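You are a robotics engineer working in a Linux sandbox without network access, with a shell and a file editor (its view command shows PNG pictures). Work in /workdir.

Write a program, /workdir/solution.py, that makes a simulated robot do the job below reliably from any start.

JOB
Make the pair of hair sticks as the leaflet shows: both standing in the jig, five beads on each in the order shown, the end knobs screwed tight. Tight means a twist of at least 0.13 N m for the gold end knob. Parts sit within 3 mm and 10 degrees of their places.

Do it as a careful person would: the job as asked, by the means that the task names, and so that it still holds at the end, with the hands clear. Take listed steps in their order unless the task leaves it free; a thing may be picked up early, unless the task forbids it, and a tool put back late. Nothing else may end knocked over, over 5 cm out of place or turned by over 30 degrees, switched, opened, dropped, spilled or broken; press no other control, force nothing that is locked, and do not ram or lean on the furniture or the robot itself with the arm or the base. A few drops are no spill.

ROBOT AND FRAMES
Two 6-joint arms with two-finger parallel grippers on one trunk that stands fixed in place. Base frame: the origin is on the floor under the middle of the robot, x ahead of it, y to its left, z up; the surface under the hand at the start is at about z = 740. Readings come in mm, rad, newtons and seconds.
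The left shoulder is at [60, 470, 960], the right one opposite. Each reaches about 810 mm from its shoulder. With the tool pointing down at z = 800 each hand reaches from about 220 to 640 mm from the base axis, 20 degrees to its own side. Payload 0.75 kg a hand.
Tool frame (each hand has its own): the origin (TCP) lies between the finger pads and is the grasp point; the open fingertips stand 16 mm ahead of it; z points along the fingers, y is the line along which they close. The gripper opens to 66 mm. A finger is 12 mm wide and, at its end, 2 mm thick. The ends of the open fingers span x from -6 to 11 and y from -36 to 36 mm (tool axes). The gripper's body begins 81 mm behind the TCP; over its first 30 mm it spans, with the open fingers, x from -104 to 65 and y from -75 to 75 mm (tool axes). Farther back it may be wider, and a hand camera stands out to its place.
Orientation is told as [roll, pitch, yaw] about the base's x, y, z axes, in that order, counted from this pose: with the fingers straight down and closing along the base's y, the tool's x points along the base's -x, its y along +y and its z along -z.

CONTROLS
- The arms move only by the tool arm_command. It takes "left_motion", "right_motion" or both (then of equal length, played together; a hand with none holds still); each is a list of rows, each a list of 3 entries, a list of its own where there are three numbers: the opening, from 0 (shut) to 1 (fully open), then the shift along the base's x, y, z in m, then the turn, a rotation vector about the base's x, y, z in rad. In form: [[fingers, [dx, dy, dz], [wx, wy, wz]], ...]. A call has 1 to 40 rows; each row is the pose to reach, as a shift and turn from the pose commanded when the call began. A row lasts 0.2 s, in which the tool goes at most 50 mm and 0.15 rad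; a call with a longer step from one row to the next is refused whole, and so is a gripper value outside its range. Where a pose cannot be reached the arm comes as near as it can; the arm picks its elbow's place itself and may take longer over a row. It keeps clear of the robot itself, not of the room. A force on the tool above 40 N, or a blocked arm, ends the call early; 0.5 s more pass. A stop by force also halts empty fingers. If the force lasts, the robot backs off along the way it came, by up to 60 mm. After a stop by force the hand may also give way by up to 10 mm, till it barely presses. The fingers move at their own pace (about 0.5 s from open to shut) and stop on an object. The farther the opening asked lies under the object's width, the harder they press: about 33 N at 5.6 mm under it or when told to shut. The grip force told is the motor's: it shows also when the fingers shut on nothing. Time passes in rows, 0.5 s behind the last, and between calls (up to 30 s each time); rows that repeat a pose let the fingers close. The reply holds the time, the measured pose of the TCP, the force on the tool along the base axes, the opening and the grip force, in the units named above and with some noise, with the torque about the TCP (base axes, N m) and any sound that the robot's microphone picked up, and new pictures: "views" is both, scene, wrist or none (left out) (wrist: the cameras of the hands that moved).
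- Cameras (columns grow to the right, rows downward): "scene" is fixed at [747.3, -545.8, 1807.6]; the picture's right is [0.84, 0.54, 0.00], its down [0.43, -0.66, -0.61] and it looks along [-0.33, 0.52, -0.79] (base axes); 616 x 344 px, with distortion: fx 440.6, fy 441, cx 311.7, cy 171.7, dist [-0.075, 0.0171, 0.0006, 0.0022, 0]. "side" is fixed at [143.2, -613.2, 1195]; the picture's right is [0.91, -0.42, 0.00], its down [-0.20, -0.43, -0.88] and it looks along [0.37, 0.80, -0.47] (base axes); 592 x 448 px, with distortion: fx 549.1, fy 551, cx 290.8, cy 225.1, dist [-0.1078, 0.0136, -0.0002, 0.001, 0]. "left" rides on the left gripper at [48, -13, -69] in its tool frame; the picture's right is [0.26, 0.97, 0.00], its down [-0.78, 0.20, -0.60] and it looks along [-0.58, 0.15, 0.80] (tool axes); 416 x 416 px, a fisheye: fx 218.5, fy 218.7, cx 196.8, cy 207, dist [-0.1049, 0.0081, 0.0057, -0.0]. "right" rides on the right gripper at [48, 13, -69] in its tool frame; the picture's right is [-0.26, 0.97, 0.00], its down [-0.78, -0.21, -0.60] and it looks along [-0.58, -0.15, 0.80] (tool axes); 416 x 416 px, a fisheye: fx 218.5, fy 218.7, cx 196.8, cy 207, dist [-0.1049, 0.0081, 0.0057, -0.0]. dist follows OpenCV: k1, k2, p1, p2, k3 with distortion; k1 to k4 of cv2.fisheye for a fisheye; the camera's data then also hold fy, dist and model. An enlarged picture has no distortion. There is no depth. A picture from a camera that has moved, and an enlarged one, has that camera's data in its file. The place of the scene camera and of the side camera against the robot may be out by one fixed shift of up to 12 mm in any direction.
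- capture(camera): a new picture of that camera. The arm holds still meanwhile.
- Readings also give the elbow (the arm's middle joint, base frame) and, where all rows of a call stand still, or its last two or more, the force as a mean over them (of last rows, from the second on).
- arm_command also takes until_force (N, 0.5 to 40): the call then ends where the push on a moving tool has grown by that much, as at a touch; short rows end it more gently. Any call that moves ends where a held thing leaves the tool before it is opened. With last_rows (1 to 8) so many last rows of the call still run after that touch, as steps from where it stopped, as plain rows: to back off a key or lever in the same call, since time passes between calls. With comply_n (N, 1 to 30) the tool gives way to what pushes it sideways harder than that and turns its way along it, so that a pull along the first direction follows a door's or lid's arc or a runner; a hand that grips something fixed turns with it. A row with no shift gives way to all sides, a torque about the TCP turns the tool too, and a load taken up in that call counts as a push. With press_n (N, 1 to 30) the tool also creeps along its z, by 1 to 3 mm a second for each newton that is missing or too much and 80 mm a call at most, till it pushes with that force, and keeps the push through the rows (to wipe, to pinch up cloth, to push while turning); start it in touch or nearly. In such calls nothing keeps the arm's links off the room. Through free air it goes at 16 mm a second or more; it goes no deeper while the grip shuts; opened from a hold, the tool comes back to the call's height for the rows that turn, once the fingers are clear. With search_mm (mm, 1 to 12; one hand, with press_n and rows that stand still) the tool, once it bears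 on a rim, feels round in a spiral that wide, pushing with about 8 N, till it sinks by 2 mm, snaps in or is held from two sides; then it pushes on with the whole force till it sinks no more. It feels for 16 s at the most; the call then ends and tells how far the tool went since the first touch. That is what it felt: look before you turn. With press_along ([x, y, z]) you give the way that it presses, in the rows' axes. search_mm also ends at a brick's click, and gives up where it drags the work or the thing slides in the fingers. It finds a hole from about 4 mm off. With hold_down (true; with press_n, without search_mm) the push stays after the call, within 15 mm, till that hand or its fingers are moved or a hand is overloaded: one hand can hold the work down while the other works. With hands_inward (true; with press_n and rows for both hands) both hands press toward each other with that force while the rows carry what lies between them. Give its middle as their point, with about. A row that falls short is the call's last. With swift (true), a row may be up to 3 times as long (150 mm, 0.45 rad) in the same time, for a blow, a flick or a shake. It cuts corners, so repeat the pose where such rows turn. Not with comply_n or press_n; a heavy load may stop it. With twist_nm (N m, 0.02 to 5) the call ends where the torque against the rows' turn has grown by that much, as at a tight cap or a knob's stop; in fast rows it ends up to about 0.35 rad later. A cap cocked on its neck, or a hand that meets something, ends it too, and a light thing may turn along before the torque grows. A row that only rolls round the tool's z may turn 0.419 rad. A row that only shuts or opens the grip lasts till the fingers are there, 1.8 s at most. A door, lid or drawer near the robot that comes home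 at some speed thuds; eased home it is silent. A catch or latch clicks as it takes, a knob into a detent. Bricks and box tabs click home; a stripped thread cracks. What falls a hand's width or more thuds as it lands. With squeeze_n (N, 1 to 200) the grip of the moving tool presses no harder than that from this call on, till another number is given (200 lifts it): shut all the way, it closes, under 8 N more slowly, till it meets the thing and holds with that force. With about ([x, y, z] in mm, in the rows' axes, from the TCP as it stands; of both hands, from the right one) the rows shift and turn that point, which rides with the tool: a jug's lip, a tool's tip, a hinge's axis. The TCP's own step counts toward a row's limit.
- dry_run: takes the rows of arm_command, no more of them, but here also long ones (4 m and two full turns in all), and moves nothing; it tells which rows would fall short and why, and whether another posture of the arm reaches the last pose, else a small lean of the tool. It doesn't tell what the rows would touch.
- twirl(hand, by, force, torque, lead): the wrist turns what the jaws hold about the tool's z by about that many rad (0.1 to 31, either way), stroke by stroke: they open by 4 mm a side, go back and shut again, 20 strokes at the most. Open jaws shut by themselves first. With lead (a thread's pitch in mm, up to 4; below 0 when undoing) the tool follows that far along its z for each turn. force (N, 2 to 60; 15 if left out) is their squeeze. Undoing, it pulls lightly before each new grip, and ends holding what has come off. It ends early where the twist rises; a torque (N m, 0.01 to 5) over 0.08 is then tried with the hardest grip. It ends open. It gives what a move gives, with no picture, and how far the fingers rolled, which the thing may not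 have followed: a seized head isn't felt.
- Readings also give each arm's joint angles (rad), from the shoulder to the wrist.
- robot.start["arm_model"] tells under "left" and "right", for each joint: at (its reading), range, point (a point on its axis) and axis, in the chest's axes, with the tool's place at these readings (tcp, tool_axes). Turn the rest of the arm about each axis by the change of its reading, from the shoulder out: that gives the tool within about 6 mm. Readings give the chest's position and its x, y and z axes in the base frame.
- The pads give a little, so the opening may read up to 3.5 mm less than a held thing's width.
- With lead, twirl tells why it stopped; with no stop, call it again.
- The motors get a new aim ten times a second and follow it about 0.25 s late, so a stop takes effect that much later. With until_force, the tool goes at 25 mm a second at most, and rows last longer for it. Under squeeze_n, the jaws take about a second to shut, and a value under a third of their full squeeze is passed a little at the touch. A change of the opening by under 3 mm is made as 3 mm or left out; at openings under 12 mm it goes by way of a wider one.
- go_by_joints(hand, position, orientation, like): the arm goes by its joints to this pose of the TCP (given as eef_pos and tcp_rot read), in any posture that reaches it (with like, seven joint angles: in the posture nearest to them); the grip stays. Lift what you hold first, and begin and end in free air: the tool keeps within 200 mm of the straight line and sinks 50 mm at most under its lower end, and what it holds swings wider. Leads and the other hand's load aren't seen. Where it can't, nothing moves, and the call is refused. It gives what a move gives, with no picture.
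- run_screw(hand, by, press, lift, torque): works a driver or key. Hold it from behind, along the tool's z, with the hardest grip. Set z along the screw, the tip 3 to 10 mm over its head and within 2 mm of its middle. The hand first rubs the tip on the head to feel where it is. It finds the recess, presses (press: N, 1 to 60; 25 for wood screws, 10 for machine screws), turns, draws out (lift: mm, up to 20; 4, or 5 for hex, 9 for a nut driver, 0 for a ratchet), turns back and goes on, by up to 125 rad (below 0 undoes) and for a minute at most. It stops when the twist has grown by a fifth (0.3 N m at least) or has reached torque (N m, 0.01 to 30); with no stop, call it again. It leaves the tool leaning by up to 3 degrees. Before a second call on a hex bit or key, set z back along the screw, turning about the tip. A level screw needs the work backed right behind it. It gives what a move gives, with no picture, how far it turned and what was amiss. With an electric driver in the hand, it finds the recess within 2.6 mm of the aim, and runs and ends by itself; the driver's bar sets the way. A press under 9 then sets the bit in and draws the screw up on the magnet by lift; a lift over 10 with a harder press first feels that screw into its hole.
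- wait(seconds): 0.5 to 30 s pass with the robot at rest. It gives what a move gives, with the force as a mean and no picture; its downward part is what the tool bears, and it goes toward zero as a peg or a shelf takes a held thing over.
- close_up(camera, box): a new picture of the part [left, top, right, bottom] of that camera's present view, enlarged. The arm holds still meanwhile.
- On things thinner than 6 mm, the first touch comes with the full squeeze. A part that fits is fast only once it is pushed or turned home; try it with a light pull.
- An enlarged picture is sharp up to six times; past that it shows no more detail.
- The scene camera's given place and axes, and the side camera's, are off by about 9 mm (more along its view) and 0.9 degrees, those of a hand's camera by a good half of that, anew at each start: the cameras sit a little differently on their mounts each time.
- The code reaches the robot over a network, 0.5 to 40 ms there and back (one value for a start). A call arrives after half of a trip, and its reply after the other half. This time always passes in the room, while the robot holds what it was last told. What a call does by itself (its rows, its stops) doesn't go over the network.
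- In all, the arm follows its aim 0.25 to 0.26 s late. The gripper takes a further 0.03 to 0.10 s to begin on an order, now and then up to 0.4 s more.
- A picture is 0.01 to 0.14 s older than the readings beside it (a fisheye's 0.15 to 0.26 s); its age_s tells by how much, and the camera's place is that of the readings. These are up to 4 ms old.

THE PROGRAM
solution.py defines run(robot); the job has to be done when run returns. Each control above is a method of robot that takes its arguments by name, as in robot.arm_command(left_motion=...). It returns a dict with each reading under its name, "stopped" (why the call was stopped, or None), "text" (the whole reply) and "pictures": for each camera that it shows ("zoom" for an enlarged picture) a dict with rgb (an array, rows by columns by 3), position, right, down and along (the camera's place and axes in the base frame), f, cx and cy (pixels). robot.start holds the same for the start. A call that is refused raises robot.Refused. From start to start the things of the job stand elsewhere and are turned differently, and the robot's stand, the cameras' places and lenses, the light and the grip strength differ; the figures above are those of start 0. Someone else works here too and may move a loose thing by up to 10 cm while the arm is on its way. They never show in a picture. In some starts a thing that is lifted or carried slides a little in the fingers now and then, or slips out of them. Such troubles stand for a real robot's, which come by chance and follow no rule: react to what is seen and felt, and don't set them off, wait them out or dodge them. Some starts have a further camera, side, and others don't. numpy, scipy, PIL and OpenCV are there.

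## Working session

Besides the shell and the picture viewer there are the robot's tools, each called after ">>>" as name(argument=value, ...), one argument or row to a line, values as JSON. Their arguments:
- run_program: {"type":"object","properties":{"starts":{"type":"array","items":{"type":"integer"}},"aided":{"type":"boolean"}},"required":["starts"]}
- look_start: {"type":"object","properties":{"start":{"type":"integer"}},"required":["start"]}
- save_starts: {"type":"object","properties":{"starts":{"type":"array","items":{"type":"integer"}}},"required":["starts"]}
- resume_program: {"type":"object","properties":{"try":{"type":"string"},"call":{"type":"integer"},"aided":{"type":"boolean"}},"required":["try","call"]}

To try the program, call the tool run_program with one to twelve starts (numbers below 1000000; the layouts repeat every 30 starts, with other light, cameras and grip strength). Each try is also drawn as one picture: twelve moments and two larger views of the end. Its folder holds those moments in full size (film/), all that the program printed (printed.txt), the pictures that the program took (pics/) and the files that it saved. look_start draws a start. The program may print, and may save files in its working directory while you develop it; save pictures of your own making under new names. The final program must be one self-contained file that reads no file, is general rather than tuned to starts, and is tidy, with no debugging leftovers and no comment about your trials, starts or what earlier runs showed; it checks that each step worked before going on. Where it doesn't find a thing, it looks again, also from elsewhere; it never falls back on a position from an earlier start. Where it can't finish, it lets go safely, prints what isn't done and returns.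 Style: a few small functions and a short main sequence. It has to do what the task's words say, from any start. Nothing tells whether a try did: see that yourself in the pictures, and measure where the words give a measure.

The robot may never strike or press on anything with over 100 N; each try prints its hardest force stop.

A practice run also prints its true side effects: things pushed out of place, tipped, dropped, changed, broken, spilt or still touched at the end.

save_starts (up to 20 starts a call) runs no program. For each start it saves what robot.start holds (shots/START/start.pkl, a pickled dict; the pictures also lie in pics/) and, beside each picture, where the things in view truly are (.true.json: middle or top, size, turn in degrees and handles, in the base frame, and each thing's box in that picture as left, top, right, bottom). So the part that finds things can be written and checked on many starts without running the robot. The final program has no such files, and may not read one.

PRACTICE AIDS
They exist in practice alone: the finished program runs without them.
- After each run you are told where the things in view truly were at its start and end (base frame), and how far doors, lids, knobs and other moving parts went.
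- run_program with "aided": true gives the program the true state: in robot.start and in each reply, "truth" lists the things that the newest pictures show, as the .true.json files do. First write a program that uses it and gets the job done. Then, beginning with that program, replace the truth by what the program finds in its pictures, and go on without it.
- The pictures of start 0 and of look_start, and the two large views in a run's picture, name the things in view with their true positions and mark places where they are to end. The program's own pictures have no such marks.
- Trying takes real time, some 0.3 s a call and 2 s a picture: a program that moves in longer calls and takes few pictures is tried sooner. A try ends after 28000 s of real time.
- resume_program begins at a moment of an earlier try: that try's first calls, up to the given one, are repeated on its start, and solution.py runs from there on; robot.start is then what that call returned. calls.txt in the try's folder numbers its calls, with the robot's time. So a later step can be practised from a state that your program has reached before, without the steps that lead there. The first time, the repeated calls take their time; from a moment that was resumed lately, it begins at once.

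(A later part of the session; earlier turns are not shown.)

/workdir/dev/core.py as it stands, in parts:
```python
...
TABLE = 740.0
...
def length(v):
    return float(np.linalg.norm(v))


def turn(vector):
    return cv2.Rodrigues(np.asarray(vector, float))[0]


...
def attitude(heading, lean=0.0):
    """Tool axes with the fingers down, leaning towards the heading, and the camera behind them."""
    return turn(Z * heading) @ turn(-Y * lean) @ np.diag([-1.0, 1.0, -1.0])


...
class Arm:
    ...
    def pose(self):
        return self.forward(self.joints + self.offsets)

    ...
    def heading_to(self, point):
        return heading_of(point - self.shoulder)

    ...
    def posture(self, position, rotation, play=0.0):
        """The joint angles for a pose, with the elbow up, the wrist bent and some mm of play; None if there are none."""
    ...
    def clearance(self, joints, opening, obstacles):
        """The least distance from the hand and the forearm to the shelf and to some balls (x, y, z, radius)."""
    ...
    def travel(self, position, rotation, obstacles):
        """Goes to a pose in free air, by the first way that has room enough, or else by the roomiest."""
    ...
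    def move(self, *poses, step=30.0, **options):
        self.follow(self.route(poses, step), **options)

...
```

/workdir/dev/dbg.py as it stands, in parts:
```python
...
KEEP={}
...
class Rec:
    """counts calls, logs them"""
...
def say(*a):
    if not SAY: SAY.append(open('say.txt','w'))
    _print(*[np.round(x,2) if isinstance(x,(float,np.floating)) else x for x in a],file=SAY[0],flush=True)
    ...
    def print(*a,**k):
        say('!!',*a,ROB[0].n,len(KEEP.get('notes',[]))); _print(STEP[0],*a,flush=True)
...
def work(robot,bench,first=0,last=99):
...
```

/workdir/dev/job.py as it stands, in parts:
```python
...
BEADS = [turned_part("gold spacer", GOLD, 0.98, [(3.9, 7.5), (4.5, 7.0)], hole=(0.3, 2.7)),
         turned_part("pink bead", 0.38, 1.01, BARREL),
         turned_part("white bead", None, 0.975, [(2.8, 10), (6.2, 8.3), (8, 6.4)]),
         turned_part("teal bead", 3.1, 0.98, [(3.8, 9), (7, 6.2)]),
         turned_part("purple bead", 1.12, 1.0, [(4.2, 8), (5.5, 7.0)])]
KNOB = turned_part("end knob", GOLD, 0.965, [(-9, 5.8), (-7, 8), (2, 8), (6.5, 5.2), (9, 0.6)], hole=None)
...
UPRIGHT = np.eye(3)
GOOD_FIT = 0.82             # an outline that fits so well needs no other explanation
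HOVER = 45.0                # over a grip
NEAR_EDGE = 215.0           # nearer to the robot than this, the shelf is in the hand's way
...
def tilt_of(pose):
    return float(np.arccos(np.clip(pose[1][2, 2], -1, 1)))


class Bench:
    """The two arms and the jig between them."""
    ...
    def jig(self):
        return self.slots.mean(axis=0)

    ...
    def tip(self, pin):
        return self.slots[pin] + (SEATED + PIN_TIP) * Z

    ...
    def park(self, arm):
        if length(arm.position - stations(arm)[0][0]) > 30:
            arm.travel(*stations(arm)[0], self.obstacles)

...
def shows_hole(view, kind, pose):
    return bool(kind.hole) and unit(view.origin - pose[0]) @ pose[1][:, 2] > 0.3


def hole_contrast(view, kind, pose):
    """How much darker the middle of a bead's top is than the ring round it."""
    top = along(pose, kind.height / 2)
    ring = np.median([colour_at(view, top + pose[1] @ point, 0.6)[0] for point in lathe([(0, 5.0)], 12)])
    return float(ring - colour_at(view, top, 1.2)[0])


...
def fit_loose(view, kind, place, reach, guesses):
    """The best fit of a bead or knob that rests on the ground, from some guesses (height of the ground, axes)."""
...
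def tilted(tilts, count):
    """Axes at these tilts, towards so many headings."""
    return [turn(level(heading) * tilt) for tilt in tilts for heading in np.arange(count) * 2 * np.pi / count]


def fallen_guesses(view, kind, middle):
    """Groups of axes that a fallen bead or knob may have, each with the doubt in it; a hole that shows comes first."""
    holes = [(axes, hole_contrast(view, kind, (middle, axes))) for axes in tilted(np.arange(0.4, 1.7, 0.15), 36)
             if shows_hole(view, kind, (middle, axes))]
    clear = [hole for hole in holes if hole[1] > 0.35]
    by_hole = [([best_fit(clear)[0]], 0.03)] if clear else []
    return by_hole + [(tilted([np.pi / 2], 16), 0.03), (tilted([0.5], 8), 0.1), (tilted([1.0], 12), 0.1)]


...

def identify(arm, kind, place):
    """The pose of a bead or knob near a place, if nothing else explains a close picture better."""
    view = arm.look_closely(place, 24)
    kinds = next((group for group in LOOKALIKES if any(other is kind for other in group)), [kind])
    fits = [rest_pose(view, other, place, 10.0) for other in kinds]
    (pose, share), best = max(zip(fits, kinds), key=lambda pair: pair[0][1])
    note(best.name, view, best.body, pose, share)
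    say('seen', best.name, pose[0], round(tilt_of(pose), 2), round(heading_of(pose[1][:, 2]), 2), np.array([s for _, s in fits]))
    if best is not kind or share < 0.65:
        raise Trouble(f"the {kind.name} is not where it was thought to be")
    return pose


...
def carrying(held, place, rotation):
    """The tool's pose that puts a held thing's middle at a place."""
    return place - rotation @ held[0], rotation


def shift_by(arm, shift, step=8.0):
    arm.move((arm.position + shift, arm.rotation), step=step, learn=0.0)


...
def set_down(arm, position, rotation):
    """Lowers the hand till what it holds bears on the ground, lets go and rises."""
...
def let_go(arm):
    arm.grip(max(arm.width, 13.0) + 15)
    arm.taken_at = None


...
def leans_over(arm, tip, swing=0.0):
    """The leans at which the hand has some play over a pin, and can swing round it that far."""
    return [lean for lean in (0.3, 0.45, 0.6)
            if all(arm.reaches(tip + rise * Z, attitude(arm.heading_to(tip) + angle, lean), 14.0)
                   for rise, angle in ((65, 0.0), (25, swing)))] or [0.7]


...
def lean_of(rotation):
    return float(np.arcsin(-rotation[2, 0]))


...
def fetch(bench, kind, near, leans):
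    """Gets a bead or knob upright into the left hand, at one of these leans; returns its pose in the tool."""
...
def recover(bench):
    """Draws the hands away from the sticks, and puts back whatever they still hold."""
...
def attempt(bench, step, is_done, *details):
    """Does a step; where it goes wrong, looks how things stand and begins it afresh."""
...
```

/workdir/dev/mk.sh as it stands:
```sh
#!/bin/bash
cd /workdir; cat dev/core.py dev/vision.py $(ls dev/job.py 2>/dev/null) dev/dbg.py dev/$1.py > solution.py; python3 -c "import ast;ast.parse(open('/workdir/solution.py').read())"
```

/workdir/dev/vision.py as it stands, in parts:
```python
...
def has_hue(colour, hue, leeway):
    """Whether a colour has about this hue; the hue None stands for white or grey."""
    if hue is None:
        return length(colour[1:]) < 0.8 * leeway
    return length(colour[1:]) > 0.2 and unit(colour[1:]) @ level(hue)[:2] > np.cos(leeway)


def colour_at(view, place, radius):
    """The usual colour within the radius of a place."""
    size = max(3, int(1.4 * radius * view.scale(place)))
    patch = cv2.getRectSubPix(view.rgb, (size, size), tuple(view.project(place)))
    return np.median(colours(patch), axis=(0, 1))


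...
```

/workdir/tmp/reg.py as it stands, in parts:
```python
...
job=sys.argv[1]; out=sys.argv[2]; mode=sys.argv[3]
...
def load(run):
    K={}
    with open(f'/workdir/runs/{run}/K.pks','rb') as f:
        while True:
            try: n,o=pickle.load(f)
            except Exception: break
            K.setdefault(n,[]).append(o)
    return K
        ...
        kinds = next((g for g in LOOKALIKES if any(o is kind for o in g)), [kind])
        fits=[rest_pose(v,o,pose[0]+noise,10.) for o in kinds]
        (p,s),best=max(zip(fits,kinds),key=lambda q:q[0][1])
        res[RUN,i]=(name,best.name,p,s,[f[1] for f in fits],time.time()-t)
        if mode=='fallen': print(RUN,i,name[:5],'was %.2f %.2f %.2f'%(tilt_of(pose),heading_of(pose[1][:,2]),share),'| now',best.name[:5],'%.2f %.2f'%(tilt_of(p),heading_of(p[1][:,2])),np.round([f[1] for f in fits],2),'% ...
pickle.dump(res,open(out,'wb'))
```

```bash
cd /workdir; cat > dev/e47.py <<'E'
TRUE={'gold spacer':'gold spacer bead','pink bead':'pink barrel bead','white bead':'white pearl bead','teal bead':'teal faceted bead','purple bead':'purple drum bead','end knob':'gold end knob'}
ONLY=[None]
_lp=likely_places
def likely_places(arm,view,kind,parts):
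    if ONLY[0] is not None: parts=[p for p in parts if length((p[0]-ONLY[0])[:2])<90]; parts=[p for p in parts if all(length((p[0]-o)[:2])>15 for o in OTHER)]
    return _lp(arm,view,kind,parts)
OTHER=[]
_search=search
def search(bench,first): return itertools.islice(_search(bench,first),3) if ONLY[0] is not None else _search(bench,first)
_pm=plan_move
def plan_move(bench,kind,pose,*a):
    arm,taking,setting,place=r=_pm(bench,kind,pose,*a)
    say('MOVE',kind.name,pose[0],'tilt',tilt_of(pose),arm.side,'across',abs(taking[:,1]@pose[1][:,2]),'leans',lean_of(taking),lean_of(setting),'to',place); return r
def things(robot,kind,arm=None):
    T=robot.capture(camera='scene')['truth']
    return [t for t in T if t['name']==TRUE[kind.name]]
HELD=[None]
def get(bench,kind,near):
    HELD[0]=None; HELD[0]=fetch(bench,kind,near,leans_over(bench.left,bench.tip(0)))
def drop(bench,kind,rng):
    arm=bench.left
    for _ in range(300):
        spot=np.r_[bench.jig[:2]+rng.uniform((-130,-150),(70,150)),TABLE+42]
        if spot[0]<270 or (abs(spot[0]-bench.jig[0])<40 and abs(spot[1]-bench.jig[1])<90): continue
        rot=attitude(arm.heading_to(spot)+rng.uniform(-1,1),rng.choice([1.0,1.0,-0.5]))@turn(Z*rng.uniform(-.3,.3))
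        J=[arm.posture(spot+h*Z,rot,play=5.) for h in (0,30)]
        if all(j is not None and arm.clearance(j,40.,bench.obstacles)>12 for j in J): break
    arm.travel(spot+30*Z,rot,bench.obstacles); arm.move((spot,rot)); let_go(arm); shift_by(arm,60*Z); bench.park(arm); return spot
def main(robot):
    rng=np.random.default_rng(int(abs(sum(robot.start['left_eef_pos']))*10+robot.start['pictures']['left']['rgb'].sum()%1000))
    global SLANTS
    robot=Rec(robot); bench=Bench(robot); work(robot,bench,0,2)
    SLANTS=SLANTS[:5]
    third=[BEADS[1],BEADS[3],BEADS[4]][rng.integers(3)]
    for kind,times in ((BEADS[2],2),(BEADS[0],1),(KNOB,1),(third,1)):
        if robot.n>520: break
        near=bench.jig+(70,220,0) if kind is KNOB else bench.jig-(40,240,0); STEP[0]=kind.name; ONLY[0]=None
        if not attempt(bench,get,None,kind,near): say('RESULT',kind.name,'first fetch failed'); continue
        for _ in range(times):
            try:
                OTHER[:]=[np.array(t['centre']) for t in things(robot,kind) if length(np.array(t['centre'])-bench.left.position)>30]
                spot=drop(bench,kind,rng)
            except Exception as e: say('DROP FAILED',repr(e)); HELD[0]=None; break
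            mine=[t for t in things(robot,kind) if all(length(np.array(t['centre'])-o)>12 for o in OTHER)]
            mine.sort(key=lambda t:length(np.array(t['centre'])-spot))
            ONLY[0]=np.array(mine[0]['centre']) if mine else spot
            say('=== DROPPED',kind.name,spot,[(t['centre'],t.get('tilt')) for t in mine[:1]],'jig',bench.jig,robot.n,len(KEEP.get('notes',[]))); n0=robot.n
            ok=attempt(bench,get,None,kind,near if rng.random()<0 else ONLY[0])
            T=[t for t in robot.capture(camera='left')['truth'] if t['name']==TRUE[kind.name] and length(np.array(t['centre'])-bench.left.position)<30]
            say('RESULT',kind.name,'at',np.round(ONLY[0]-bench.jig*(1,1,0)),'tilt',mine[0].get('tilt') if mine else '?','ok' if ok else 'FAILED','setbacks',bench.setbacks,'calls',robot.n-n0,'in hand',[t.get('tilt') for t in T])
            if not ok: HELD[0]=None; break
        try:
            if HELD[0] is not None:
                arm=bench.left; spot=np.array([285.,430.-45*[b.name for b in BEADS+[KNOB]].index(kind.name)*0.5,TABLE+10]); spot[1]=470+20*[b.name for b in BEADS+[KNOB]].index(kind.name); spot[0]=400
                rot=attitude(arm.heading_to(spot),lean_of(arm.rotation)); arm.travel(*carrying(HELD[0],spot+HOVER*Z,rot),bench.obstacles); set_down(arm,*carrying(HELD[0],spot,rot))
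            else: recover(bench)
        except Exception as e: say('PUT FAILED',repr(e))
    attempt(bench,clear_hands,None)
E
dev/mk.sh e47; python3 - <<'E'
import json
print(json.load(open('/workdir/shots/255/pics/000_scene.true.json')).__repr__()[:600])
E
grep -m3 final runs/073_start213/say.txt
```

```text
{'time_s': 0.0, 'things': [{'name': 'brown hair stick', 'centre': [438.0, 302.0, 764.0], 'size': [14.0, 14.0, 194.0], 'yaw': 0.0, 'tilt': 90, 'foot_top_z': [757.0, 772.0], 'box': [234, 121, 250, 160]}, {'name': 'gold spacer bead', 'centre': [458.0, -163.0, 748.0], 'size': [15.0, 14.0, 9.0], 'yaw': -83.0, 'tilt': 0, 'foot_top_z': [744.0, 753.0], 'box': [299, 269, 307, 277]}, {'name': 'pink barrel bead', 'centre': [397.0, -78.0, 751.0], 'size': [18.0, 17.0, 14.0], 'yaw': -83.0, 'tilt': 0, 'foot_top_z': [744.0, 758.0], 'box': [257, 244, 266, 253]}, {'name': 'white pearl bead', 'centre': [514.0, -
final brown hair stick [423.0, 40.0, 841.0] 1
final gold spacer bead [424.0, 40.0, 871.0] 1
final pink barrel bead [423.0, 120.0, 883.0] 1
```

```bash
cd /workdir; python3 - <<'E'
s=open('dev/e47.py').read()
a=s.index("        try:\n            if HELD[0] is not None:"); b=s.index("        except Exception as e: say('PUT FAILED'")
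s=s[:a]+"        try: recover(bench)\n"+s[b:]
open('dev/e47.py','w').write(s)
E
dev/mk.sh e47; tail -8 solution.py
```

```text
            say('=== DROPPED',kind.name,spot,[(t['centre'],t.get('tilt')) for t in mine[:1]],'jig',bench.jig,robot.n,len(KEEP.get('notes',[]))); n0=robot.n
            ok=attempt(bench,get,None,kind,near if rng.random()<0 else ONLY[0])
            T=[t for t in robot.capture(camera='left')['truth'] if t['name']==TRUE[kind.name] and length(np.array(t['centre'])-bench.left.position)<30]
            say('RESULT',kind.name,'at',np.round(ONLY[0]-bench.jig*(1,1,0)),'tilt',mine[0].get('tilt') if mine else '?','ok' if ok else 'FAILED','setbacks',bench.setbacks,'calls',robot.n-n0,'in hand',[t.get('tilt') for t in T])
            if not ok: HELD[0]=None; break
        try: recover(bench)
        except Exception as e: say('PUT FAILED',repr(e))
    attempt(bench,clear_hands,None)
```

>>> run_program(
  starts=[1,4,8,12,15,17,20,27],
  aided=true,
)

```text
start 1: the program ran to its end; ended at 1295 s after 506 calls; force stops 0; side effects: none; picture: runs/078_start1/film.png
truly, at the start (base frame, mm): brown hair stick middle [438.0, 302.0, 764.0], turned 0.0 degrees; gold spacer bead middle [436.0, -221.0, 748.0], turned -115.0 degrees; pink barrel bead middle [430.0, -116.0, 751.0], turned -115.0 degrees; white pearl bead middle [462.0, -284.0, 752.0], turned -115.0 degrees; teal faceted bead middle [456.0, -179.0, 751.0], turned -115.0 degrees; purple drum bead middle [371.0, -242.0, 749.0], turned -115.0 degrees; brown hair stick middle [486.0, 302.0, 764.0], turned 0.0 degrees; gold spacer bead middle [520.0, -159.0, 748.0], turned -115.0 degrees; pink barrel bead middle [417.0, -263.0, 751.0], turned -115.0 degrees; white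 pearl bead middle [410.0, -158.0, 752.0], turned -115.0 degrees; teal faceted bead middle [391.0, -200.0, 751.0], turned -115.0 degrees; purple drum bead middle [501.0, -200.0, 749.0], turned -115.0 degrees; gold end knob middle [592.0, 324.0, 757.0], turned -90.0 degrees; gold end knob middle [591.0, 270.0, 757.0], turned -86.0 degrees; orange barrel bead middle [475.0, -138.0, 751.0], turned -115.0 degrees; bead tray middle [446.0, -200.0, 744.0], turned -115.0 degrees
truly, at the end (base frame, mm): brown hair stick middle [438.0, 302.0, 764.0], turned 0.0 degrees; gold spacer bead middle [394.0, 112.0, 744.0], turned 123.0 degrees; pink barrel bead middle [430.0, -116.0, 751.0], turned -115.0 degrees; white pearl bead middle [462.0, -284.0, 752.0], turned -115.0 degrees; teal faceted bead middle [456.0, -179.0, 751.0], turned -115.0 degrees; purple drum bead middle [472.0, 149.0, 745.0], turned 113.0 degrees; brown hair stick middle [487.0, 303.0, 764.0], turned 2.0 degrees; gold spacer bead middle [520.0, -159.0, 748.0], turned -115.0 degrees; pink barrel bead middle [417.0, -263.0, 751.0], turned -115.0 degrees; white pearl bead middle [393.0, 60.0, 748.0], turned -122.0 degrees; teal faceted bead middle [391.0, -200.0, 751.0], turned -115.0 degrees; purple drum bead middle [501.0, -200.0, 749.0], turned -115.0 degrees; gold end knob middle [368.0, 14.0, 749.0], turned 49.0 degrees; gold end knob middle [591.0, 270.0, 757.0], turned -86.0 degrees; green faceted bead middle [482.0, -242.0, 751.0], turned -115.0 degrees; bead tray middle [446.0, -200.0, 744.0], turned -115.0 degrees
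1 END 154.6

start 4: the program ran to its end; ended at 1362 s after 552 calls; force stops 0; side effects: none; picture: runs/078_start4/film.png
truly, at the start (base frame, mm): brown hair stick middle [388.0, 352.0, 764.0], turned 0.0 degrees; gold spacer bead middle [400.0, -145.0, 748.0], turned -75.0 degrees; pink barrel bead middle [327.0, -69.0, 751.0], turned -75.0 degrees; white pearl bead middle [460.0, -176.0, 752.0], turned -75.0 degrees; teal faceted bead middle [387.0, -100.0, 751.0], turned -75.0 degrees; purple drum bead middle [364.0, -202.0, 749.0], turned -75.0 degrees; brown hair stick middle [436.0, 352.0, 764.0], turned 0.0 degrees; gold spacer bead middle [424.0, -43.0, 748.0], turned -75.0 degrees; pink barrel bead middle [412.0, -189.0, 751.0], turned -75.0 degrees; white pearl bead middle [339.0, -113.0, 752.0], turned -75.0 degrees; teal faceted bead middle [351.0, -158.0, 751.0], turned -75.0 degrees; purple drum bead middle [436.0, -87.0, 749.0], turned -75.0 degrees; gold end knob middle [542.0, 374.0, 757.0], turned -90.0 degrees; gold end knob middle [542.0, 326.0, 757.0], turned -90.0 degrees; orange barrel bead middle [375.0, -56.0, 751.0], turned -75.0 degrees; bead tray middle [394.0, -122.0, 744.0], turned -75.0 degrees
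truly, at the end (base frame, mm): brown hair stick middle [385.0, 352.0, 764.0], turned 13.0 degrees; gold spacer bead middle [329.0, 66.0, 744.0], turned -135.0 degrees; pink barrel bead middle [327.0, -69.0, 751.0], turned -75.0 degrees; white pearl bead middle [460.0, -176.0, 752.0], turned -75.0 degrees; teal faceted bead middle [387.0, -100.0, 751.0], turned -75.0 degrees; purple drum bead middle [363.0, -202.0, 749.0], turned -75.0 degrees; brown hair stick middle [437.0, 352.0, 764.0], turned 2.0 degrees; gold spacer bead middle [423.0, -43.0, 748.0], turned -75.0 degrees; pink barrel bead middle [395.0, 182.0, 747.0], turned -118.0 degrees; white pearl bead middle [341.0, 114.0, 748.0], turned 104.0 degrees; teal faceted bead middle [351.0, -158.0, 751.0], turned -75.0 degrees; purple drum bead middle [436.0, -87.0, 749.0], turned -75.0 degrees; gold end knob middle [542.0, 374.0, 757.0], turned -90.0 degrees; gold end knob middle [342.0, 161.0, 749.0], turned 128.0 degrees; bandana middle [490.0, -440.0, 744.0], its own corners [[292.0, -536.0, 740.0], [545.0, -456.0, 744.0], [695.0, -390.0, 741.0], [385.0, -521.0, 741.0]], 60% lying open; bead tray middle [393.0, -122.0, 744.0], turned -75.0 degrees
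1 END 156.9
white bead Trying again: the white bead does not lie as it did.
white bead Trying again: the white bead does not lie as it did.
white bead Trying again: the white bead does not lie as it did.
white bead Trying again: the white bead does not lie as it did.
gold spacer Trying again: the gold spacer is not where it was thought to be.
pink bead Trying again: the pink bead is not where it was thought to be.

start 8: the program ran to its end; ended at 1159 s after 458 calls; force stops 0; side effects: none; picture: runs/078_start8/film.png
truly, at the start (base frame, mm): brown hair stick middle [288.0, 352.0, 764.0], turned 0.0 degrees; gold spacer bead middle [350.0, -180.0, 748.0], turned -117.0 degrees; pink barrel bead middle [347.0, -75.0, 751.0], turned -117.0 degrees; white pearl bead middle [374.0, -244.0, 752.0], turned -117.0 degrees; teal faceted bead middle [371.0, -139.0, 751.0], turned -117.0 degrees; purple drum bead middle [285.0, -198.0, 749.0], turned -117.0 degrees; brown hair stick middle [336.0, 352.0, 764.0], turned 0.0 degrees; gold spacer bead middle [436.0, -121.0, 748.0], turned -117.0 degrees; pink barrel bead middle [329.0, -221.0, 751.0], turned -117.0 degrees; white pearl bead middle [326.0, -116.0, 752.0], turned -117.0 degrees; teal faceted bead middle [306.0, -157.0, 751.0], turned -117.0 degrees; purple drum bead middle [416.0, -162.0, 749.0], turned -117.0 degrees; gold end knob middle [447.0, 373.0, 757.0], turned -86.0 degrees; gold end knob middle [442.0, 326.0, 757.0], turned -90.0 degrees; orange barrel bead middle [392.0, -98.0, 751.0], turned -117.0 degrees; bead tray middle [361.0, -160.0, 744.0], turned -117.0 degrees
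truly, at the end (base frame, mm): brown hair stick middle [288.0, 352.0, 764.0], turned 0.0 degrees; gold spacer bead middle [426.0, 191.0, 744.0], turned 0.0 degrees; pink barrel bead middle [347.0, -76.0, 751.0], turned -117.0 degrees; white pearl bead middle [404.0, 125.0, 750.0], turned 15.0 degrees; teal faceted bead middle [371.0, -139.0, 751.0], turned -117.0 degrees; purple drum bead middle [285.0, -199.0, 749.0], turned -117.0 degrees; brown hair stick middle [336.0, 352.0, 764.0], turned 0.0 degrees; gold spacer bead middle [436.0, -121.0, 748.0], turned -117.0 degrees; pink barrel bead middle [329.0, -221.0, 751.0], turned -117.0 degrees; white pearl bead middle [327.0, -117.0, 752.0], turned -117.0 degrees; teal faceted bead middle [275.0, 170.0, 747.0], turned 100.0 degrees; purple drum bead middle [416.0, -162.0, 749.0], turned -117.0 degrees; gold end knob middle [447.0, 373.0, 757.0], turned -86.0 degrees; gold end knob middle [275.0, 106.0, 749.0], turned -104.0 degrees; bandana middle [390.0, -440.0, 744.0], its own corners [[192.0, -536.0, 740.0], [445.0, -456.0, 744.0], [595.0, -390.0, 741.0], [285.0, -521.0, 741.0]], 60% lying open; green faceted bead middle [395.0, -203.0, 751.0], turned -117.0 degrees
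1 END 157.1
white bead Trying again: no loose white bead is to be seen.
white bead Trying again: no loose white bead is to be seen.
white bead Trying again: no loose white bead is to be seen.
white bead Trying again: no loose white bead is to be seen.
white bead Trying again: no loose white bead is to be seen.
gold spacer Trying again: the gold spacer is no longer where it was.

start 12: the program ran to its end; ended at 1358 s after 523 calls; force stops 0; side effects: none; picture: runs/078_start12/film.png
truly, at the start (base frame, mm): brown hair stick middle [338.0, 302.0, 764.0], turned 0.0 degrees; gold spacer bead middle [419.0, -184.0, 748.0], turned -65.0 degrees; pink barrel bead middle [335.0, -122.0, 751.0], turned -65.0 degrees; white pearl bead middle [484.0, -204.0, 752.0], turned -65.0 degrees; teal faceted bead middle [400.0, -143.0, 751.0], turned -65.0 degrees; purple drum bead middle [394.0, -247.0, 749.0], turned -65.0 degrees; brown hair stick middle [386.0, 302.0, 764.0], turned 0.0 degrees; gold spacer bead middle [425.0, -80.0, 748.0], turned -65.0 degrees; pink barrel bead middle [439.0, -226.0, 751.0], turned -65.0 degrees; white pearl bead middle [355.0, -164.0, 752.0], turned -65.0 degrees; teal faceted bead middle [374.0, -206.0, 751.0], turned -65.0 degrees; purple drum bead middle [445.0, -121.0, 749.0], turned -65.0 degrees; gold end knob middle [493.0, 327.0, 757.0], turned -95.0 degrees; gold end knob middle [492.0, 276.0, 757.0], turned -90.0 degrees; orange barrel bead middle [380.0, -101.0, 751.0], turned -65.0 degrees; bead tray middle [410.0, -163.0, 744.0], turned -65.0 degrees
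truly, at the end (base frame, mm): 
1 END 156.3

start 15: the program ran to its end; ended at 1288 s after 516 calls; force stops 0; side effects: none; picture: runs/078_start15/film.png
truly, at the start (base frame, mm): brown hair stick middle [438.0, 302.0, 764.0], turned 0.0 degrees; gold spacer bead middle [458.0, -163.0, 748.0], turned -83.0 degrees; pink barrel bead middle [397.0, -78.0, 751.0], turned -83.0 degrees; white pearl bead middle [514.0, -202.0, 752.0], turned -83.0 degrees; teal faceted bead middle [452.0, -117.0, 751.0], turned -83.0 degrees; purple drum bead middle [415.0, -215.0, 749.0], turned -83.0 degrees; brown hair stick middle [486.0, 302.0, 764.0], turned 0.0 degrees; gold spacer bead middle [496.0, -65.0, 748.0], turned -83.0 degrees; pink barrel bead middle [464.0, -209.0, 751.0], turned -83.0 degrees; white pearl bead middle [403.0, -124.0, 752.0], turned -83.0 degrees; teal faceted bead middle [409.0, -169.0, 751.0], turned -83.0 degrees; purple drum bead middle [502.0, -111.0, 749.0], turned -83.0 degrees; gold end knob middle [591.0, 318.0, 757.0], turned -85.0 degrees; gold end knob middle [592.0, 276.0, 757.0], turned -90.0 degrees; orange barrel bead middle [447.0, -72.0, 751.0], turned -83.0 degrees; bead tray middle [455.0, -140.0, 744.0], turned -83.0 degrees
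truly, at the end (base frame, mm): brown hair stick middle [438.0, 302.0, 764.0], turned 0.0 degrees; gold spacer bead middle [396.0, 95.0, 744.0], turned 7.0 degrees; pink barrel bead middle [399.0, -74.0, 751.0], turned -83.0 degrees; white pearl bead middle [515.0, -199.0, 752.0], turned -83.0 degrees; teal faceted bead middle [454.0, -114.0, 751.0], turned -83.0 degrees; purple drum bead middle [416.0, -211.0, 749.0], turned -83.0 degrees; brown hair stick middle [486.0, 302.0, 764.0], turned 0.0 degrees; gold spacer bead middle [498.0, -62.0, 748.0], turned -83.0 degrees; pink barrel bead middle [465.0, -205.0, 751.0], turned -83.0 degrees; white pearl bead middle [384.0, 46.0, 748.0], turned -90.0 degrees; teal faceted bead middle [410.0, -166.0, 751.0], turned -83.0 degrees; purple drum bead middle [349.0, 9.0, 745.0], turned 26.0 degrees; gold end knob middle [591.0, 318.0, 757.0], turned -85.0 degrees; gold end knob middle [349.0, 83.0, 749.0], turned -75.0 degrees; bead tray middle [457.0, -137.0, 744.0], turned -83.0 degrees; green faceted bead middle [509.0, -154.0, 751.0], turned -83.0 degrees
1 END 157.4
white bead Trying again: there is no room to move the white bead.
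purple bead Trying again: no loose purple bead is to be seen.

start 17: the program ran to its end; ended at 1002 s after 411 calls; force stops 0; side effects: none; picture: runs/078_start17/film.png
truly, at the start (base frame, mm): brown hair stick middle [338.0, 302.0, 764.0], turned 0.0 degrees; gold spacer bead middle [350.0, -136.0, 748.0], turned -119.0 degrees; pink barrel bead middle [350.0, -31.0, 751.0], turned -119.0 degrees; white pearl bead middle [372.0, -200.0, 752.0], turned -119.0 degrees; teal faceted bead middle [372.0, -95.0, 751.0], turned -119.0 degrees; purple drum bead middle [284.0, -152.0, 749.0], turned -119.0 degrees; brown hair stick middle [386.0, 302.0, 764.0], turned 0.0 degrees; gold spacer bead middle [438.0, -79.0, 748.0], turned -119.0 degrees; pink barrel bead middle [328.0, -176.0, 751.0], turned -119.0 degrees; white pearl bead middle [328.0, -71.0, 752.0], turned -119.0 degrees; teal faceted bead middle [306.0, -112.0, 751.0], turned -119.0 degrees; purple drum bead middle [416.0, -119.0, 749.0], turned -119.0 degrees; gold end knob middle [491.0, 331.0, 757.0], turned -88.0 degrees; gold end knob middle [492.0, 276.0, 757.0], turned -90.0 degrees; orange barrel bead middle [394.0, -55.0, 751.0], turned -119.0 degrees; bead tray middle [361.0, -116.0, 744.0], turned -119.0 degrees
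truly, at the end (base frame, mm): brown hair stick middle [338.0, 302.0, 764.0], turned 0.0 degrees; gold spacer bead middle [318.0, 130.0, 744.0], turned -97.0 degrees; pink barrel bead middle [360.0, -57.0, 751.0], turned -120.0 degrees; white pearl bead middle [372.0, -200.0, 752.0], turned -119.0 degrees; teal faceted bead middle [372.0, -95.0, 751.0], turned -119.0 degrees; purple drum bead middle [284.0, -152.0, 749.0], turned -119.0 degrees; brown hair stick middle [386.0, 302.0, 764.0], turned 0.0 degrees; gold spacer bead middle [438.0, -79.0, 748.0], turned -119.0 degrees; pink barrel bead middle [328.0, -176.0, 751.0], turned -119.0 degrees; white pearl bead middle [345.0, 110.0, 748.0], turned 80.0 degrees; teal faceted bead middle [426.0, 213.0, 747.0], turned 45.0 degrees; purple drum bead middle [416.0, -119.0, 749.0], turned -119.0 degrees; gold end knob middle [491.0, 331.0, 757.0], turned -88.0 degrees; gold end knob middle [303.0, 67.0, 749.0], turned -153.0 degrees; green faceted bead middle [394.0, -160.0, 751.0], turned -119.0 degrees; bandana middle [440.0, -490.0, 744.0], its own corners [[242.0, -586.0, 740.0], [495.0, -506.0, 744.0], [645.0, -440.0, 741.0], [336.0, -571.0, 741.0]], 60% lying open
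1 END 161.7

start 20: the program ran to its end; ended at 1222 s after 452 calls; force stops 3, the hardest at 40 N; side effects: none; picture: runs/078_start20/film.png
truly, at the start (base frame, mm): brown hair stick middle [388.0, 402.0, 764.0], turned 0.0 degrees; gold spacer bead middle [424.0, -48.0, 748.0], turned -87.0 degrees; pink barrel bead middle [369.0, 41.0, 751.0], turned -87.0 degrees; white pearl bead middle [476.0, -91.0, 752.0], turned -87.0 degrees; teal faceted bead middle [421.0, -2.0, 751.0], turned -87.0 degrees; purple drum bead middle [376.0, -97.0, 749.0], turned -87.0 degrees; brown hair stick middle [436.0, 402.0, 764.0], turned 0.0 degrees; gold spacer bead middle [468.0, 47.0, 748.0], turned -87.0 degrees; pink barrel bead middle [426.0, -94.0, 751.0], turned -87.0 degrees; white pearl bead middle [371.0, -5.0, 752.0], turned -87.0 degrees; teal faceted bead middle [374.0, -51.0, 751.0], turned -87.0 degrees; purple drum bead middle [471.0, 1.0, 749.0], turned -87.0 degrees; gold end knob middle [548.0, 424.0, 757.0], turned -87.0 degrees; gold end knob middle [542.0, 367.0, 757.0], turned 139.0 degrees; orange barrel bead middle [419.0, 44.0, 751.0], turned -87.0 degrees; bead tray middle [422.0, -25.0, 744.0], turned -87.0 degrees
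truly, at the end (base frame, mm): brown hair stick middle [406.0, 400.0, 764.0], turned 7.0 degrees; gold spacer bead middle [423.0, -54.0, 748.0], turned -86.0 degrees; pink barrel bead middle [365.0, 32.0, 751.0], turned -83.0 degrees; white pearl bead middle [418.0, 333.0, 748.0], turned -76.0 degrees; teal faceted bead middle [417.0, -10.0, 751.0], turned -83.0 degrees; purple drum bead middle [381.0, -107.0, 749.0], turned -82.0 degrees; brown hair stick middle [436.0, 402.0, 764.0], turned 0.0 degrees; gold spacer bead middle [337.0, 157.0, 744.0], turned -69.0 degrees; pink barrel bead middle [428.0, -101.0, 751.0], turned -84.0 degrees; white pearl bead middle [361.0, -44.0, 752.0], turned 72.0 degrees; teal faceted bead middle [375.0, -62.0, 751.0], turned -84.0 degrees; purple drum bead middle [467.0, -3.0, 749.0], turned -83.0 degrees; gold end knob middle [306.0, 194.0, 749.0], turned -41.0 degrees; gold end knob middle [542.0, 367.0, 757.0], turned 139.0 degrees; bandana middle [490.0, -390.0, 744.0], its own corners [[292.0, -486.0, 740.0], [545.0, -406.0, 744.0], [695.0, -340.0, 741.0], [385.0, -471.0, 741.0]], 60% lying open; orange barrel bead middle [413.0, 37.0, 751.0], turned -83.0 degrees
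1 END 155.1
white bead Trying again: the white bead does not lie as it did.
white bead Trying again: the left arm was stopped: stopped in row 9 (left hand): the force on the tool passed its limit at 40 N (the readings are from after the stop); the commanded pose is now the measured one.
white bead Trying again: the left arm was stopped: stopped in row 9 (left hand): the force on the tool passed its limit at 40 N (the readings are from after the stop); the commanded pose is now the measured one.
white bead Trying again: the white bead does not lie as it did.
white bead Trying again: the white bead does not lie as it did.

start 27: the program ran to its end; ended at 1203 s after 471 calls; force stops 0; side effects: none; picture: runs/078_start27/film.png
truly, at the start (base frame, mm): brown hair stick middle [338.0, 352.0, 764.0], turned 0.0 degrees; gold spacer bead middle [376.0, -151.0, 748.0], turned -117.0 degrees; pink barrel bead middle [372.0, -46.0, 751.0], turned -117.0 degrees; white pearl bead middle [400.0, -214.0, 752.0], turned -117.0 degrees; teal faceted bead middle [397.0, -110.0, 751.0], turned -117.0 degrees; purple drum bead middle [311.0, -170.0, 749.0], turned -117.0 degrees; brown hair stick middle [386.0, 352.0, 764.0], turned 0.0 degrees; gold spacer bead middle [462.0, -91.0, 748.0], turned -117.0 degrees; pink barrel bead middle [355.0, -192.0, 751.0], turned -117.0 degrees; white pearl bead middle [352.0, -87.0, 752.0], turned -117.0 degrees; teal faceted bead middle [331.0, -129.0, 751.0], turned -117.0 degrees; purple drum bead middle [441.0, -132.0, 749.0], turned -117.0 degrees; gold end knob middle [492.0, 374.0, 757.0], turned -90.0 degrees; gold end knob middle [497.0, 321.0, 757.0], turned -93.0 degrees; orange barrel bead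 middle [417.0, -69.0, 751.0], turned -117.0 degrees; bead tray middle [386.0, -130.0, 744.0], turned -117.0 degrees
truly, at the end (base frame, mm): brown hair stick middle [338.0, 352.0, 764.0], turned 0.0 degrees; gold spacer bead middle [301.0, 49.0, 744.0], turned -85.0 degrees; pink barrel bead middle [372.0, -46.0, 751.0], turned -117.0 degrees; white pearl bead middle [302.0, 121.0, 748.0], turned -178.0 degrees; teal faceted bead middle [397.0, -110.0, 751.0], turned -117.0 degrees; purple drum bead middle [311.0, -170.0, 749.0], turned -117.0 degrees; brown hair stick middle [386.0, 352.0, 764.0], turned 0.0 degrees; gold spacer bead middle [462.0, -91.0, 748.0], turned -117.0 degrees; pink barrel bead middle [355.0, -192.0, 751.0], turned -117.0 degrees; white pearl bead middle [352.0, -87.0, 752.0], turned -117.0 degrees; teal faceted bead middle [274.0, 272.0, 747.0], turned -109.0 degrees; purple drum bead middle [441.0, -132.0, 749.0], turned -117.0 degrees; gold end knob middle [300.0, 172.0, 749.0], turned 83.0 degrees; gold end knob middle [497.0, 321.0, 757.0], turned -93.0 degrees; bandana middle [440.0, -440.0, 744.0], its own corners [[242.0, -536.0, 740.0], [495.0, -456.0, 744.0], [645.0, -390.0, 741.0], [335.0, -521.0, 741.0]], 60% lying open; green faceted bead middle [421.0, -173.0, 751.0], turned -117.0 degrees
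1 END 157.9
gold spacer Trying again: the gold spacer does not lie as it did.
```

```bash
cd /workdir; cp runs/075_start240/solution.py solution.py; for s in 1 4 8 12 15 17 20 27; do echo "$s: $(grep RESULT runs/078_start$s/say.txt | sed 's/RESULT //; s/ bead//; s/gold //; s/end //; s/setbacks/sb/; s/calls //; s/in hand//; s/  */ /g' | tr '\n' ';')"; done; for s in 4 20; do echo "--- $s"; awk '/DROPPED white/{p=1} /RESULT white/{p=0} p' runs/078_start$s/say.txt | grep -E "DROP|seen|MOVE|!!" | cut -c1-125 | head -30; done; echo --- 8;  awk '/DROPPED white/{p=1} /RESULT white/{p=0} p' runs/078_start8/say.txt | grep -vE "^(near|at|held|put)" | cut -c1-125 | head -16
```

```text
1: white at [-22. 105. 748.] tilt 180 ok sb 0 21 [180];white at [ -28. -126. 748.] tilt 180 ok sb 0 53 [179];spacer at [ -59. -124. 747.] tilt 90 ok sb 0 78 [0];knob at [ -49. -115. 748.] tilt 90 ok sb 0 46 [0];purple at [-53. 69. 745.] tilt 0 ok sb 0 19 [0];
4: white at [-62. 98. 750.] tilt 138 ok sb 0 38 [180];white at [-60. -59. 750.] tilt 138 ok sb 4 85 [180];spacer at [-17. 155. 747.] tilt 90 ok sb 0 44 [0];knob at [-118. 127. 748.] tilt 89 ok sb 0 40 [0];pink at [-85. 57. 747.] tilt 0 ok sb 0 24 [0];
8: white at [ 38. 98. 748.] tilt 0 ok sb 0 23 [0];white at [ 31. -7. 750.] tilt 93 FAILED sb 4 46 [];spacer at [ 53. 58. 744.] tilt 0 ok sb 0 19 [0];knob at [ 27. 100. 748.] tilt 90 ok sb 0 38 [0];teal at [-77. 83. 749.] tilt 90 ok sb 0 38 [0];
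12: white at [-53. 148. 749.] tilt 96 ok sb 0 44 [180];white at [ 57. 97. 782.] tilt ? ok sb 0 22 [180];spacer at [ 68. 112. 747.] tilt 90 ok sb 0 87 [1];knob at [-77. 117. 748.] tilt 90 ok sb 0 38 [0];purple at [-92. -4. 745.] tilt 180 ok sb 0 22 [180];
15: white at [-113. -88. 748.] tilt 0 ok sb 0 21 [0];white at [ -55. -139. 752.] tilt 0 ok sb 1 59 [1];spacer at [ 21. 79. 744.] tilt 0 ok sb 0 50 [0];knob at [-144. -76. 748.] tilt 89 ok sb 0 38 [0];purple at [ 57. 145. 748.] tilt 90 ok sb 1 71 [179];
17: white at [-90. 24. 750.] tilt 42 ok sb 0 56 [0];white at [-95. 19. 782.] tilt ? ok sb 0 18 [180];spacer at [-105. 48. 744.] tilt 0 ok sb 0 20 [0];knob at [-82. 110. 748.] tilt 89 ok sb 0 38 [1];teal at [ 5. 130. 747.] tilt 180 ok sb 0 20 [180];
20: white at [-77. 154. 748.] tilt 0 FAILED sb 4 68 [];spacer at [-70. 62. 747.] tilt 90 ok sb 0 94 [0];knob at [ -22. -110. 752.] tilt 90 ok sb 0 42 [0];
27: white at [-170. 56. 748.] tilt 180 ok sb 0 21 [180];white at [-174. 118. 749.] tilt 96 ok sb 0 58 [180];spacer at [-92. -21. 744.] tilt 180 ok sb 1 55 [180];knob at [-93. -38. 748.] tilt 90 ok sb 0 44 [0];teal at [-103. 147. 782.] tilt ? ok sb 0 18 [180];
--- 4
=== DROPPED white bead [425.73 269.93 782.  ] [([417.0, 223.0, 750.0], 138)] jig [479.26 125.06 819.  ] 114 15
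seen white bead [423.82 218.72 750.32] 0.85 3.0 [1.01]
MOVE white bead [423.82 218.72 750.32] tilt 0.85 left across 0.0 leans 0.3 -0.55 to [348. 108. 740.]
seen white bead [423.9  219.16 750.02] 0.64 2.95 [1.03]
seen white bead [347.07 109.17 749.1 ] 0.0 0.0 [1.1]
seen white bead [347.42 109.59 747.73] 0.0 0.0 [1.09]
=== DROPPED white bead [414.89  62.53 782.  ] [([419.0, 66.0, 750.0], 138)] jig [479.26 125.06 819.  ] 160 24
seen white bead [424.08  61.17 749.81] 0.0 0.0 [0.84]
seen white bead [423.15  61.18 750.37] 0.87 -2.9 [1.03]
!! Trying again: the white bead does not lie as it did. 171 27
seen white bead [423.86  61.01 749.54] 0.0 0.0 [0.84]
seen white bead [423.03  61.22 750.12] 0.73 -3.04 [1.09]
!! Trying again: the white bead does not lie as it did. 183 30
seen white bead [423.98  61.21 749.85] 0.0 0.0 [0.82]
seen white bead [422.86  60.89 750.3 ] 0.76 -2.86 [1.05]
!! Trying again: the white bead does not lie as it did. 194 33
seen white bead [423.82  61.22 749.58] 0.0 0.0 [0.83]
seen white bead [422.84  61.11 750.27] 0.83 -2.89 [1.05]
!! Trying again: the white bead does not lie as it did. 205 36
seen white bead [422.93  61.32 750.17] 0.79 -2.85 [1.05]
MOVE white bead [422.93  61.32 750.17] tilt 0.79 left across 0.0 leans 0.75 -0.04 to [348. 108. 740.]
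seen white bead [423.63  61.36 749.39] 0.73 -3.02 [1.08]
seen white bead [347.97 108.29 747.7 ] 0.0 0.0 [1.1]
seen white bead [348.19 108.03 747.84] 0.0 0.0 [1.09]
--- 20
=== DROPPED white bead [402.49 283.82 782.  ] [([393.0, 332.0, 748.0], 0)] jig [470.48 178.36 819.  ] 138 18
seen white bead [391.1  330.82 747.15] 0.0 0.0 [0.81]
seen white bead [391.15 330.76 747.12] 0.54 -1.68 [0.8]
!! Trying again: the white bead does not lie as it did. 149 22
seen white bead [391.98 330.42 746.77] 0.0 0.0 [0.87]
seen white bead [391.4  330.72 747.15] 0.0 0.0 [0.83]
!! Trying again: the left arm was stopped: stopped in row 9 (left hand): the force on the tool passed its limit at 40 N (the 
seen white bead [405.06 335.54 746.98] 0.0 0.0 [0.87]
seen white bead [406.01 336.11 747.06] 0.0 0.0 [0.85]
!! Trying again: the left arm was stopped: stopped in row 9 (left hand): the force on the tool passed its limit at 40 N (the 
seen white bead [417.39 332.15 747.6 ] 1.57 -0.78 [0.67]
MOVE white bead [417.39 332.15 747.6 ] tilt 1.57 left across 0.0 leans -0.0 -0.0 to [336. 156. 740.]
seen white bead [417.48 332.12 746.87] 0.0 0.0 [0.73]
!! Trying again: the white bead does not lie as it did. 193 37
seen white bead [416.66 332.42 746.66] 0.54 -1.66 [0.76]
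MOVE white bead [416.66 332.42 746.66] tilt 0.54 left across 0.0 leans 0.3 -0.24 to [336. 156. 740.]
seen white bead [416.2  331.91 747.18] 0.0 0.0 [0.85]
!! Trying again: the white bead does not lie as it did. 205 42
--- 8
=== DROPPED white bead [407.63 249.8  782.  ] [([411.0, 230.0, 748.0], 0)] jig [372.81 132.46 819.  ] 134 18
seen white bead [411.65 232.63 746.71] 0.0 0.0 [1.09]
seen white bead [411.46 232.77 746.99] 0.0 0.0 [1.08]
=== DROPPED white bead [431.35 150.97 782.  ] [([404.0, 125.0, 750.0], 93)] jig [372.81 132.46 819.  ] 165 24
there is no room over the white bead
!! Trying again: no loose white bead is to be seen. 174 25
there is no room over the white bead
!! Trying again: no loose white bead is to be seen. 183 26
there is no room over the white bead
!! Trying again: no loose white bead is to be seen. 192 27
there is no room over the white bead
!! Trying again: no loose white bead is to be seen. 201 28
there is no room over the white bead
!! Trying again: no loose white bead is to be seen. 210 29
```

```bash
cd /workdir; grep -h RESULT runs/078_*/say.txt | wc -l; grep -h RESULT runs/078_*/say.txt | grep -c FAILED; python3 - <<'E'
s=open('dev/job.py').read()
old=s[s.index("def fallen_guesses("):s.index("def identify(")]
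new='''def hole_guesses(view, kind, middle):
    """The axes that a fallen bead has if the darkest spot on it is its hole; none without a clear spot."""
    holes = [(axes, hole_contrast(view, kind, (middle, axes))) for axes in tilted(np.arange(0.4, 1.7, 0.15), 36)
             if shows_hole(view, kind, (middle, axes))]
    return [axes for axes, contrast in sorted(holes, key=lambda hole: -hole[1])[:1] if contrast > 0.35]


def rest_pose(view, kind, place, reach):
    """How a bead or knob rests near a place, and how well that fits: upright, or else on its side or leaning."""
    pose, share = fit_loose(view, kind, place, reach, [(TABLE + rise, UPRIGHT) for rise in (1, 7)])
    if share < SURE_FIT and has_hue(colour_at(view, pose[0], kind.width / 2), kind.hue, 0.4):
        for guesses, doubt, enough in ((hole_guesses(view, kind, pose[0]), 0.06, SURE_FIT),
                                       (tilted([np.pi / 2], 16), 0.03, GOOD_FIT),
                                       (tilted([0.5], 8), 0.1, GOOD_FIT), (tilted([1.0], 12), 0.1, GOOD_FIT)):
            if guesses and share < enough:
                fallen, fit = fit_loose(view, kind, pose[0], 6.0, [(TABLE + 3, axes) for axes in guesses])
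                if fit - doubt > share and tilt_of(fallen) > 0.25:
                    pose, share = fallen, fit - doubt
    return pose, share


'''
s=s.replace(old,new)
s=s.replace("GOOD_FIT = 0.82             # an outline that fits so well needs no other explanation\n","GOOD_FIT, SURE_FIT = 0.82, 0.95     # fits that only a hole seen elsewhere puts in doubt, and that nothing does\n")
open('dev/job.py','w').write(s)
r=open('tmp/reg.py').read()
r=r.replace("        fits=[rest_pose","        if mode=='own' and not (tilt_of(pose)>0.1 and kind is BEADS[0]): kinds=[kind]\n        fits=[rest_pose")
r=r.replace("        if mode=='fallen': print(","        d=np.arccos(min(1,abs(p[1][:,2]@pose[1][:,2])))\n        if mode=='fallen' or d>0.2 or s<0.65<share or best is not kind or (tilt_of(p)>0)!=(tilt_of(pose)>0): print(")
open('tmp/reg.py','w').write(r)
E
export OMP_NUM_THREADS=1; (timeout 570 python3 tmp/reg.py job.py tmp/r1.pkl own $(cd runs; ls -d 078_*) 077_start255 > tmp/r1.txt 2>&1 &); timeout 570 python3 tmp/reg.py job.py tmp/r2.pkl own $(cd runs; ls -d 073_* 068_* 064_*) > tmp/r2.txt 2>&1; cat tmp/r1.txt | grep -v "077_start255.*white"; echo; cat tmp/r2.txt; ls -la tmp/r?.pkl
```

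```text
38
2
078_start20 21 white was 0.54 -1.68 0.80 | now white 0.00 0.00 [0.81] 4.2s
078_start20 40 white was 0.54 -1.66 0.76 | now white 1.57 0.76 [0.75] 4.3s
078_start4 25 white was 0.00 0.00 0.84 | now white 0.74 -3.05 [1.05] 0.5s
078_start4 28 white was 0.00 0.00 0.84 | now white 0.74 -3.04 [1.05] 0.5s
078_start4 31 white was 0.00 0.00 0.82 | now white 0.74 -3.05 [1.04] 0.5s
078_start4 34 white was 0.00 0.00 0.83 | now white 0.53 -3.09 [0.96] 0.5s

073_start211 55 gold  was 0.00 0.00 0.91 | now gold  0.25 -2.27 [0.93] 0.6s
073_start219 50 gold  was 0.00 0.00 0.91 | now gold  0.26 -2.44 [0.92] 0.7s
073_start225 59 end k was 1.57 -1.18 -0.79 | now end k 1.57 -2.75 [-0.82] 2.8s
073_start230 55 gold  was 0.00 0.00 0.89 | now gold  0.31 -1.68 [0.93] 0.6s
073_start235 113 white was 1.57 0.81 0.84 | now white 0.00 0.00 [1.12] 0.1s
-rw-r--r-- 1 agent agent   7982 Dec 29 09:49 tmp/r1.pkl
-rw-r--r-- 1 agent agent 359280 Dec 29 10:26 tmp/r2.pkl
```

```bash
cd /workdir; python3 - <<'E'
s=open('dev/job.py').read()
s=s.replace("if fit - doubt > share and tilt_of(fallen) > 0.25:","if fit - doubt > share and tilt_of(fallen) > (0.4 if kind.hole else 0.25):")
open('dev/job.py','w').write(s)
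import pickle,numpy as np
r=pickle.load(open('tmp/r2.pkl','rb'))
for n in sorted({v[0] for v in r.values()}):
    a=np.array([v[3] for v in r.values() if v[0]==n]); print(n,len(a),np.round(np.percentile(a,[0,1,5,50]),2))
E
cat tmp/r1.txt | tail -22; export OMP_NUM_THREADS=1; (timeout 570 python3 tmp/reg.py job.py tmp/r1.pkl all 073_start211 073_start219 073_start230 > tmp/r1.txt 2>&1 &); timeout 570 python3 tmp/reg.py job.py tmp/r3.pkl all 073_start235 073_start213 073_start239 > tmp/r2.txt 2>&1; sleep 20; echo; cat tmp/r1.txt tmp/r2.txt; ls -la tmp/r?.pkl
```

```text
end knob 171 [-0.82  0.8   0.83  0.88]
gold spacer 257 [0.   0.48 0.89 0.94]
pink bead 228 [0.   0.96 0.99 1.03]
purple bead 249 [0.94 0.96 1.02 1.05]
teal bead 227 [0.   0.94 0.97 1.02]
white bead 255 [0.93 0.99 1.05 1.09]
078_start20 21 white was 0.54 -1.68 0.80 | now white 0.00 0.00 [0.81] 4.2s
078_start20 40 white was 0.54 -1.66 0.76 | now white 1.57 0.76 [0.75] 4.3s
078_start4 25 white was 0.00 0.00 0.84 | now white 0.74 -3.05 [1.05] 0.5s
078_start4 28 white was 0.00 0.00 0.84 | now white 0.74 -3.04 [1.05] 0.5s
078_start4 31 white was 0.00 0.00 0.82 | now white 0.74 -3.05 [1.04] 0.5s
078_start4 34 white was 0.00 0.00 0.83 | now white 0.53 -3.09 [0.96] 0.5s
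078_start4 54 end k was 1.02 -1.29 -0.67 | now end k 0.00 0.00 [-0.58] 2.6s

078_start4 94 purpl was 0.26 0.48 0.72 | now purpl 0.00 0.00 [0.78] 7.0s
077_start255 1 white was 1.57 -1.66 0.79 | now white 1.07 -1.40 [0.98] 0.8s
077_start255 2 white was 1.57 -2.30 0.79 | now white 1.12 -1.32 [0.99] 0.9s
077_start255 5 white was 1.57 -1.14 0.84 | now white 1.12 -1.33 [1.] 1.1s
077_start255 8 white was 1.57 -1.20 0.84 | now white 1.12 -1.33 [1.01] 1.0s
077_start255 9 white was 0.00 0.00 0.77 | now white 1.03 -1.21 [0.88] 1.0s
077_start255 12 white was 1.57 -0.31 0.80 | now white 1.00 -1.05 [0.87] 1.0s
077_start255 13 white was 1.57 -1.18 0.82 | now white 1.06 -1.39 [1.01] 0.9s
077_start255 16 white was 1.57 -1.18 0.81 | now white 1.11 -1.34 [1.02] 0.8s
077_start255 17 white was 1.57 -2.58 0.77 | now white 1.15 -1.30 [0.86] 1.0s
077_start255 20 white was 1.57 -2.63 0.80 | now white 1.04 -1.34 [0.95] 1.1s
077_start255 21 white was 1.57 0.42 0.80 | now white 1.05 -1.40 [0.97] 0.9s
077_start255 24 white was 1.57 1.10 0.80 | now white 1.02 -0.75 [0.98] 1.0s
077_start255 25 white was 0.00 0.00 0.72 | now white 1.17 -0.71 [0.88] 1.1s
077_start255 27 white was 0.74 -0.82 0.58 | now white 1.16 -0.72 [0.81] 7.6s
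077_start255 49 white was 0.72 -0.66 0.60 | now white 1.16 -0.73 [0.81] 6.8s
073_start235 113 white was 1.57 0.81 0.84 | now white 0.00 0.00 [1.12] 0.3s
-rw-r--r-- 1 agent agent  29535 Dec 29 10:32 tmp/r1.pkl
-rw-r--r-- 1 agent agent 359280 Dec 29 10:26 tmp/r2.pkl
-rw-r--r-- 1 agent agent  35157 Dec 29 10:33 tmp/r3.pkl
```

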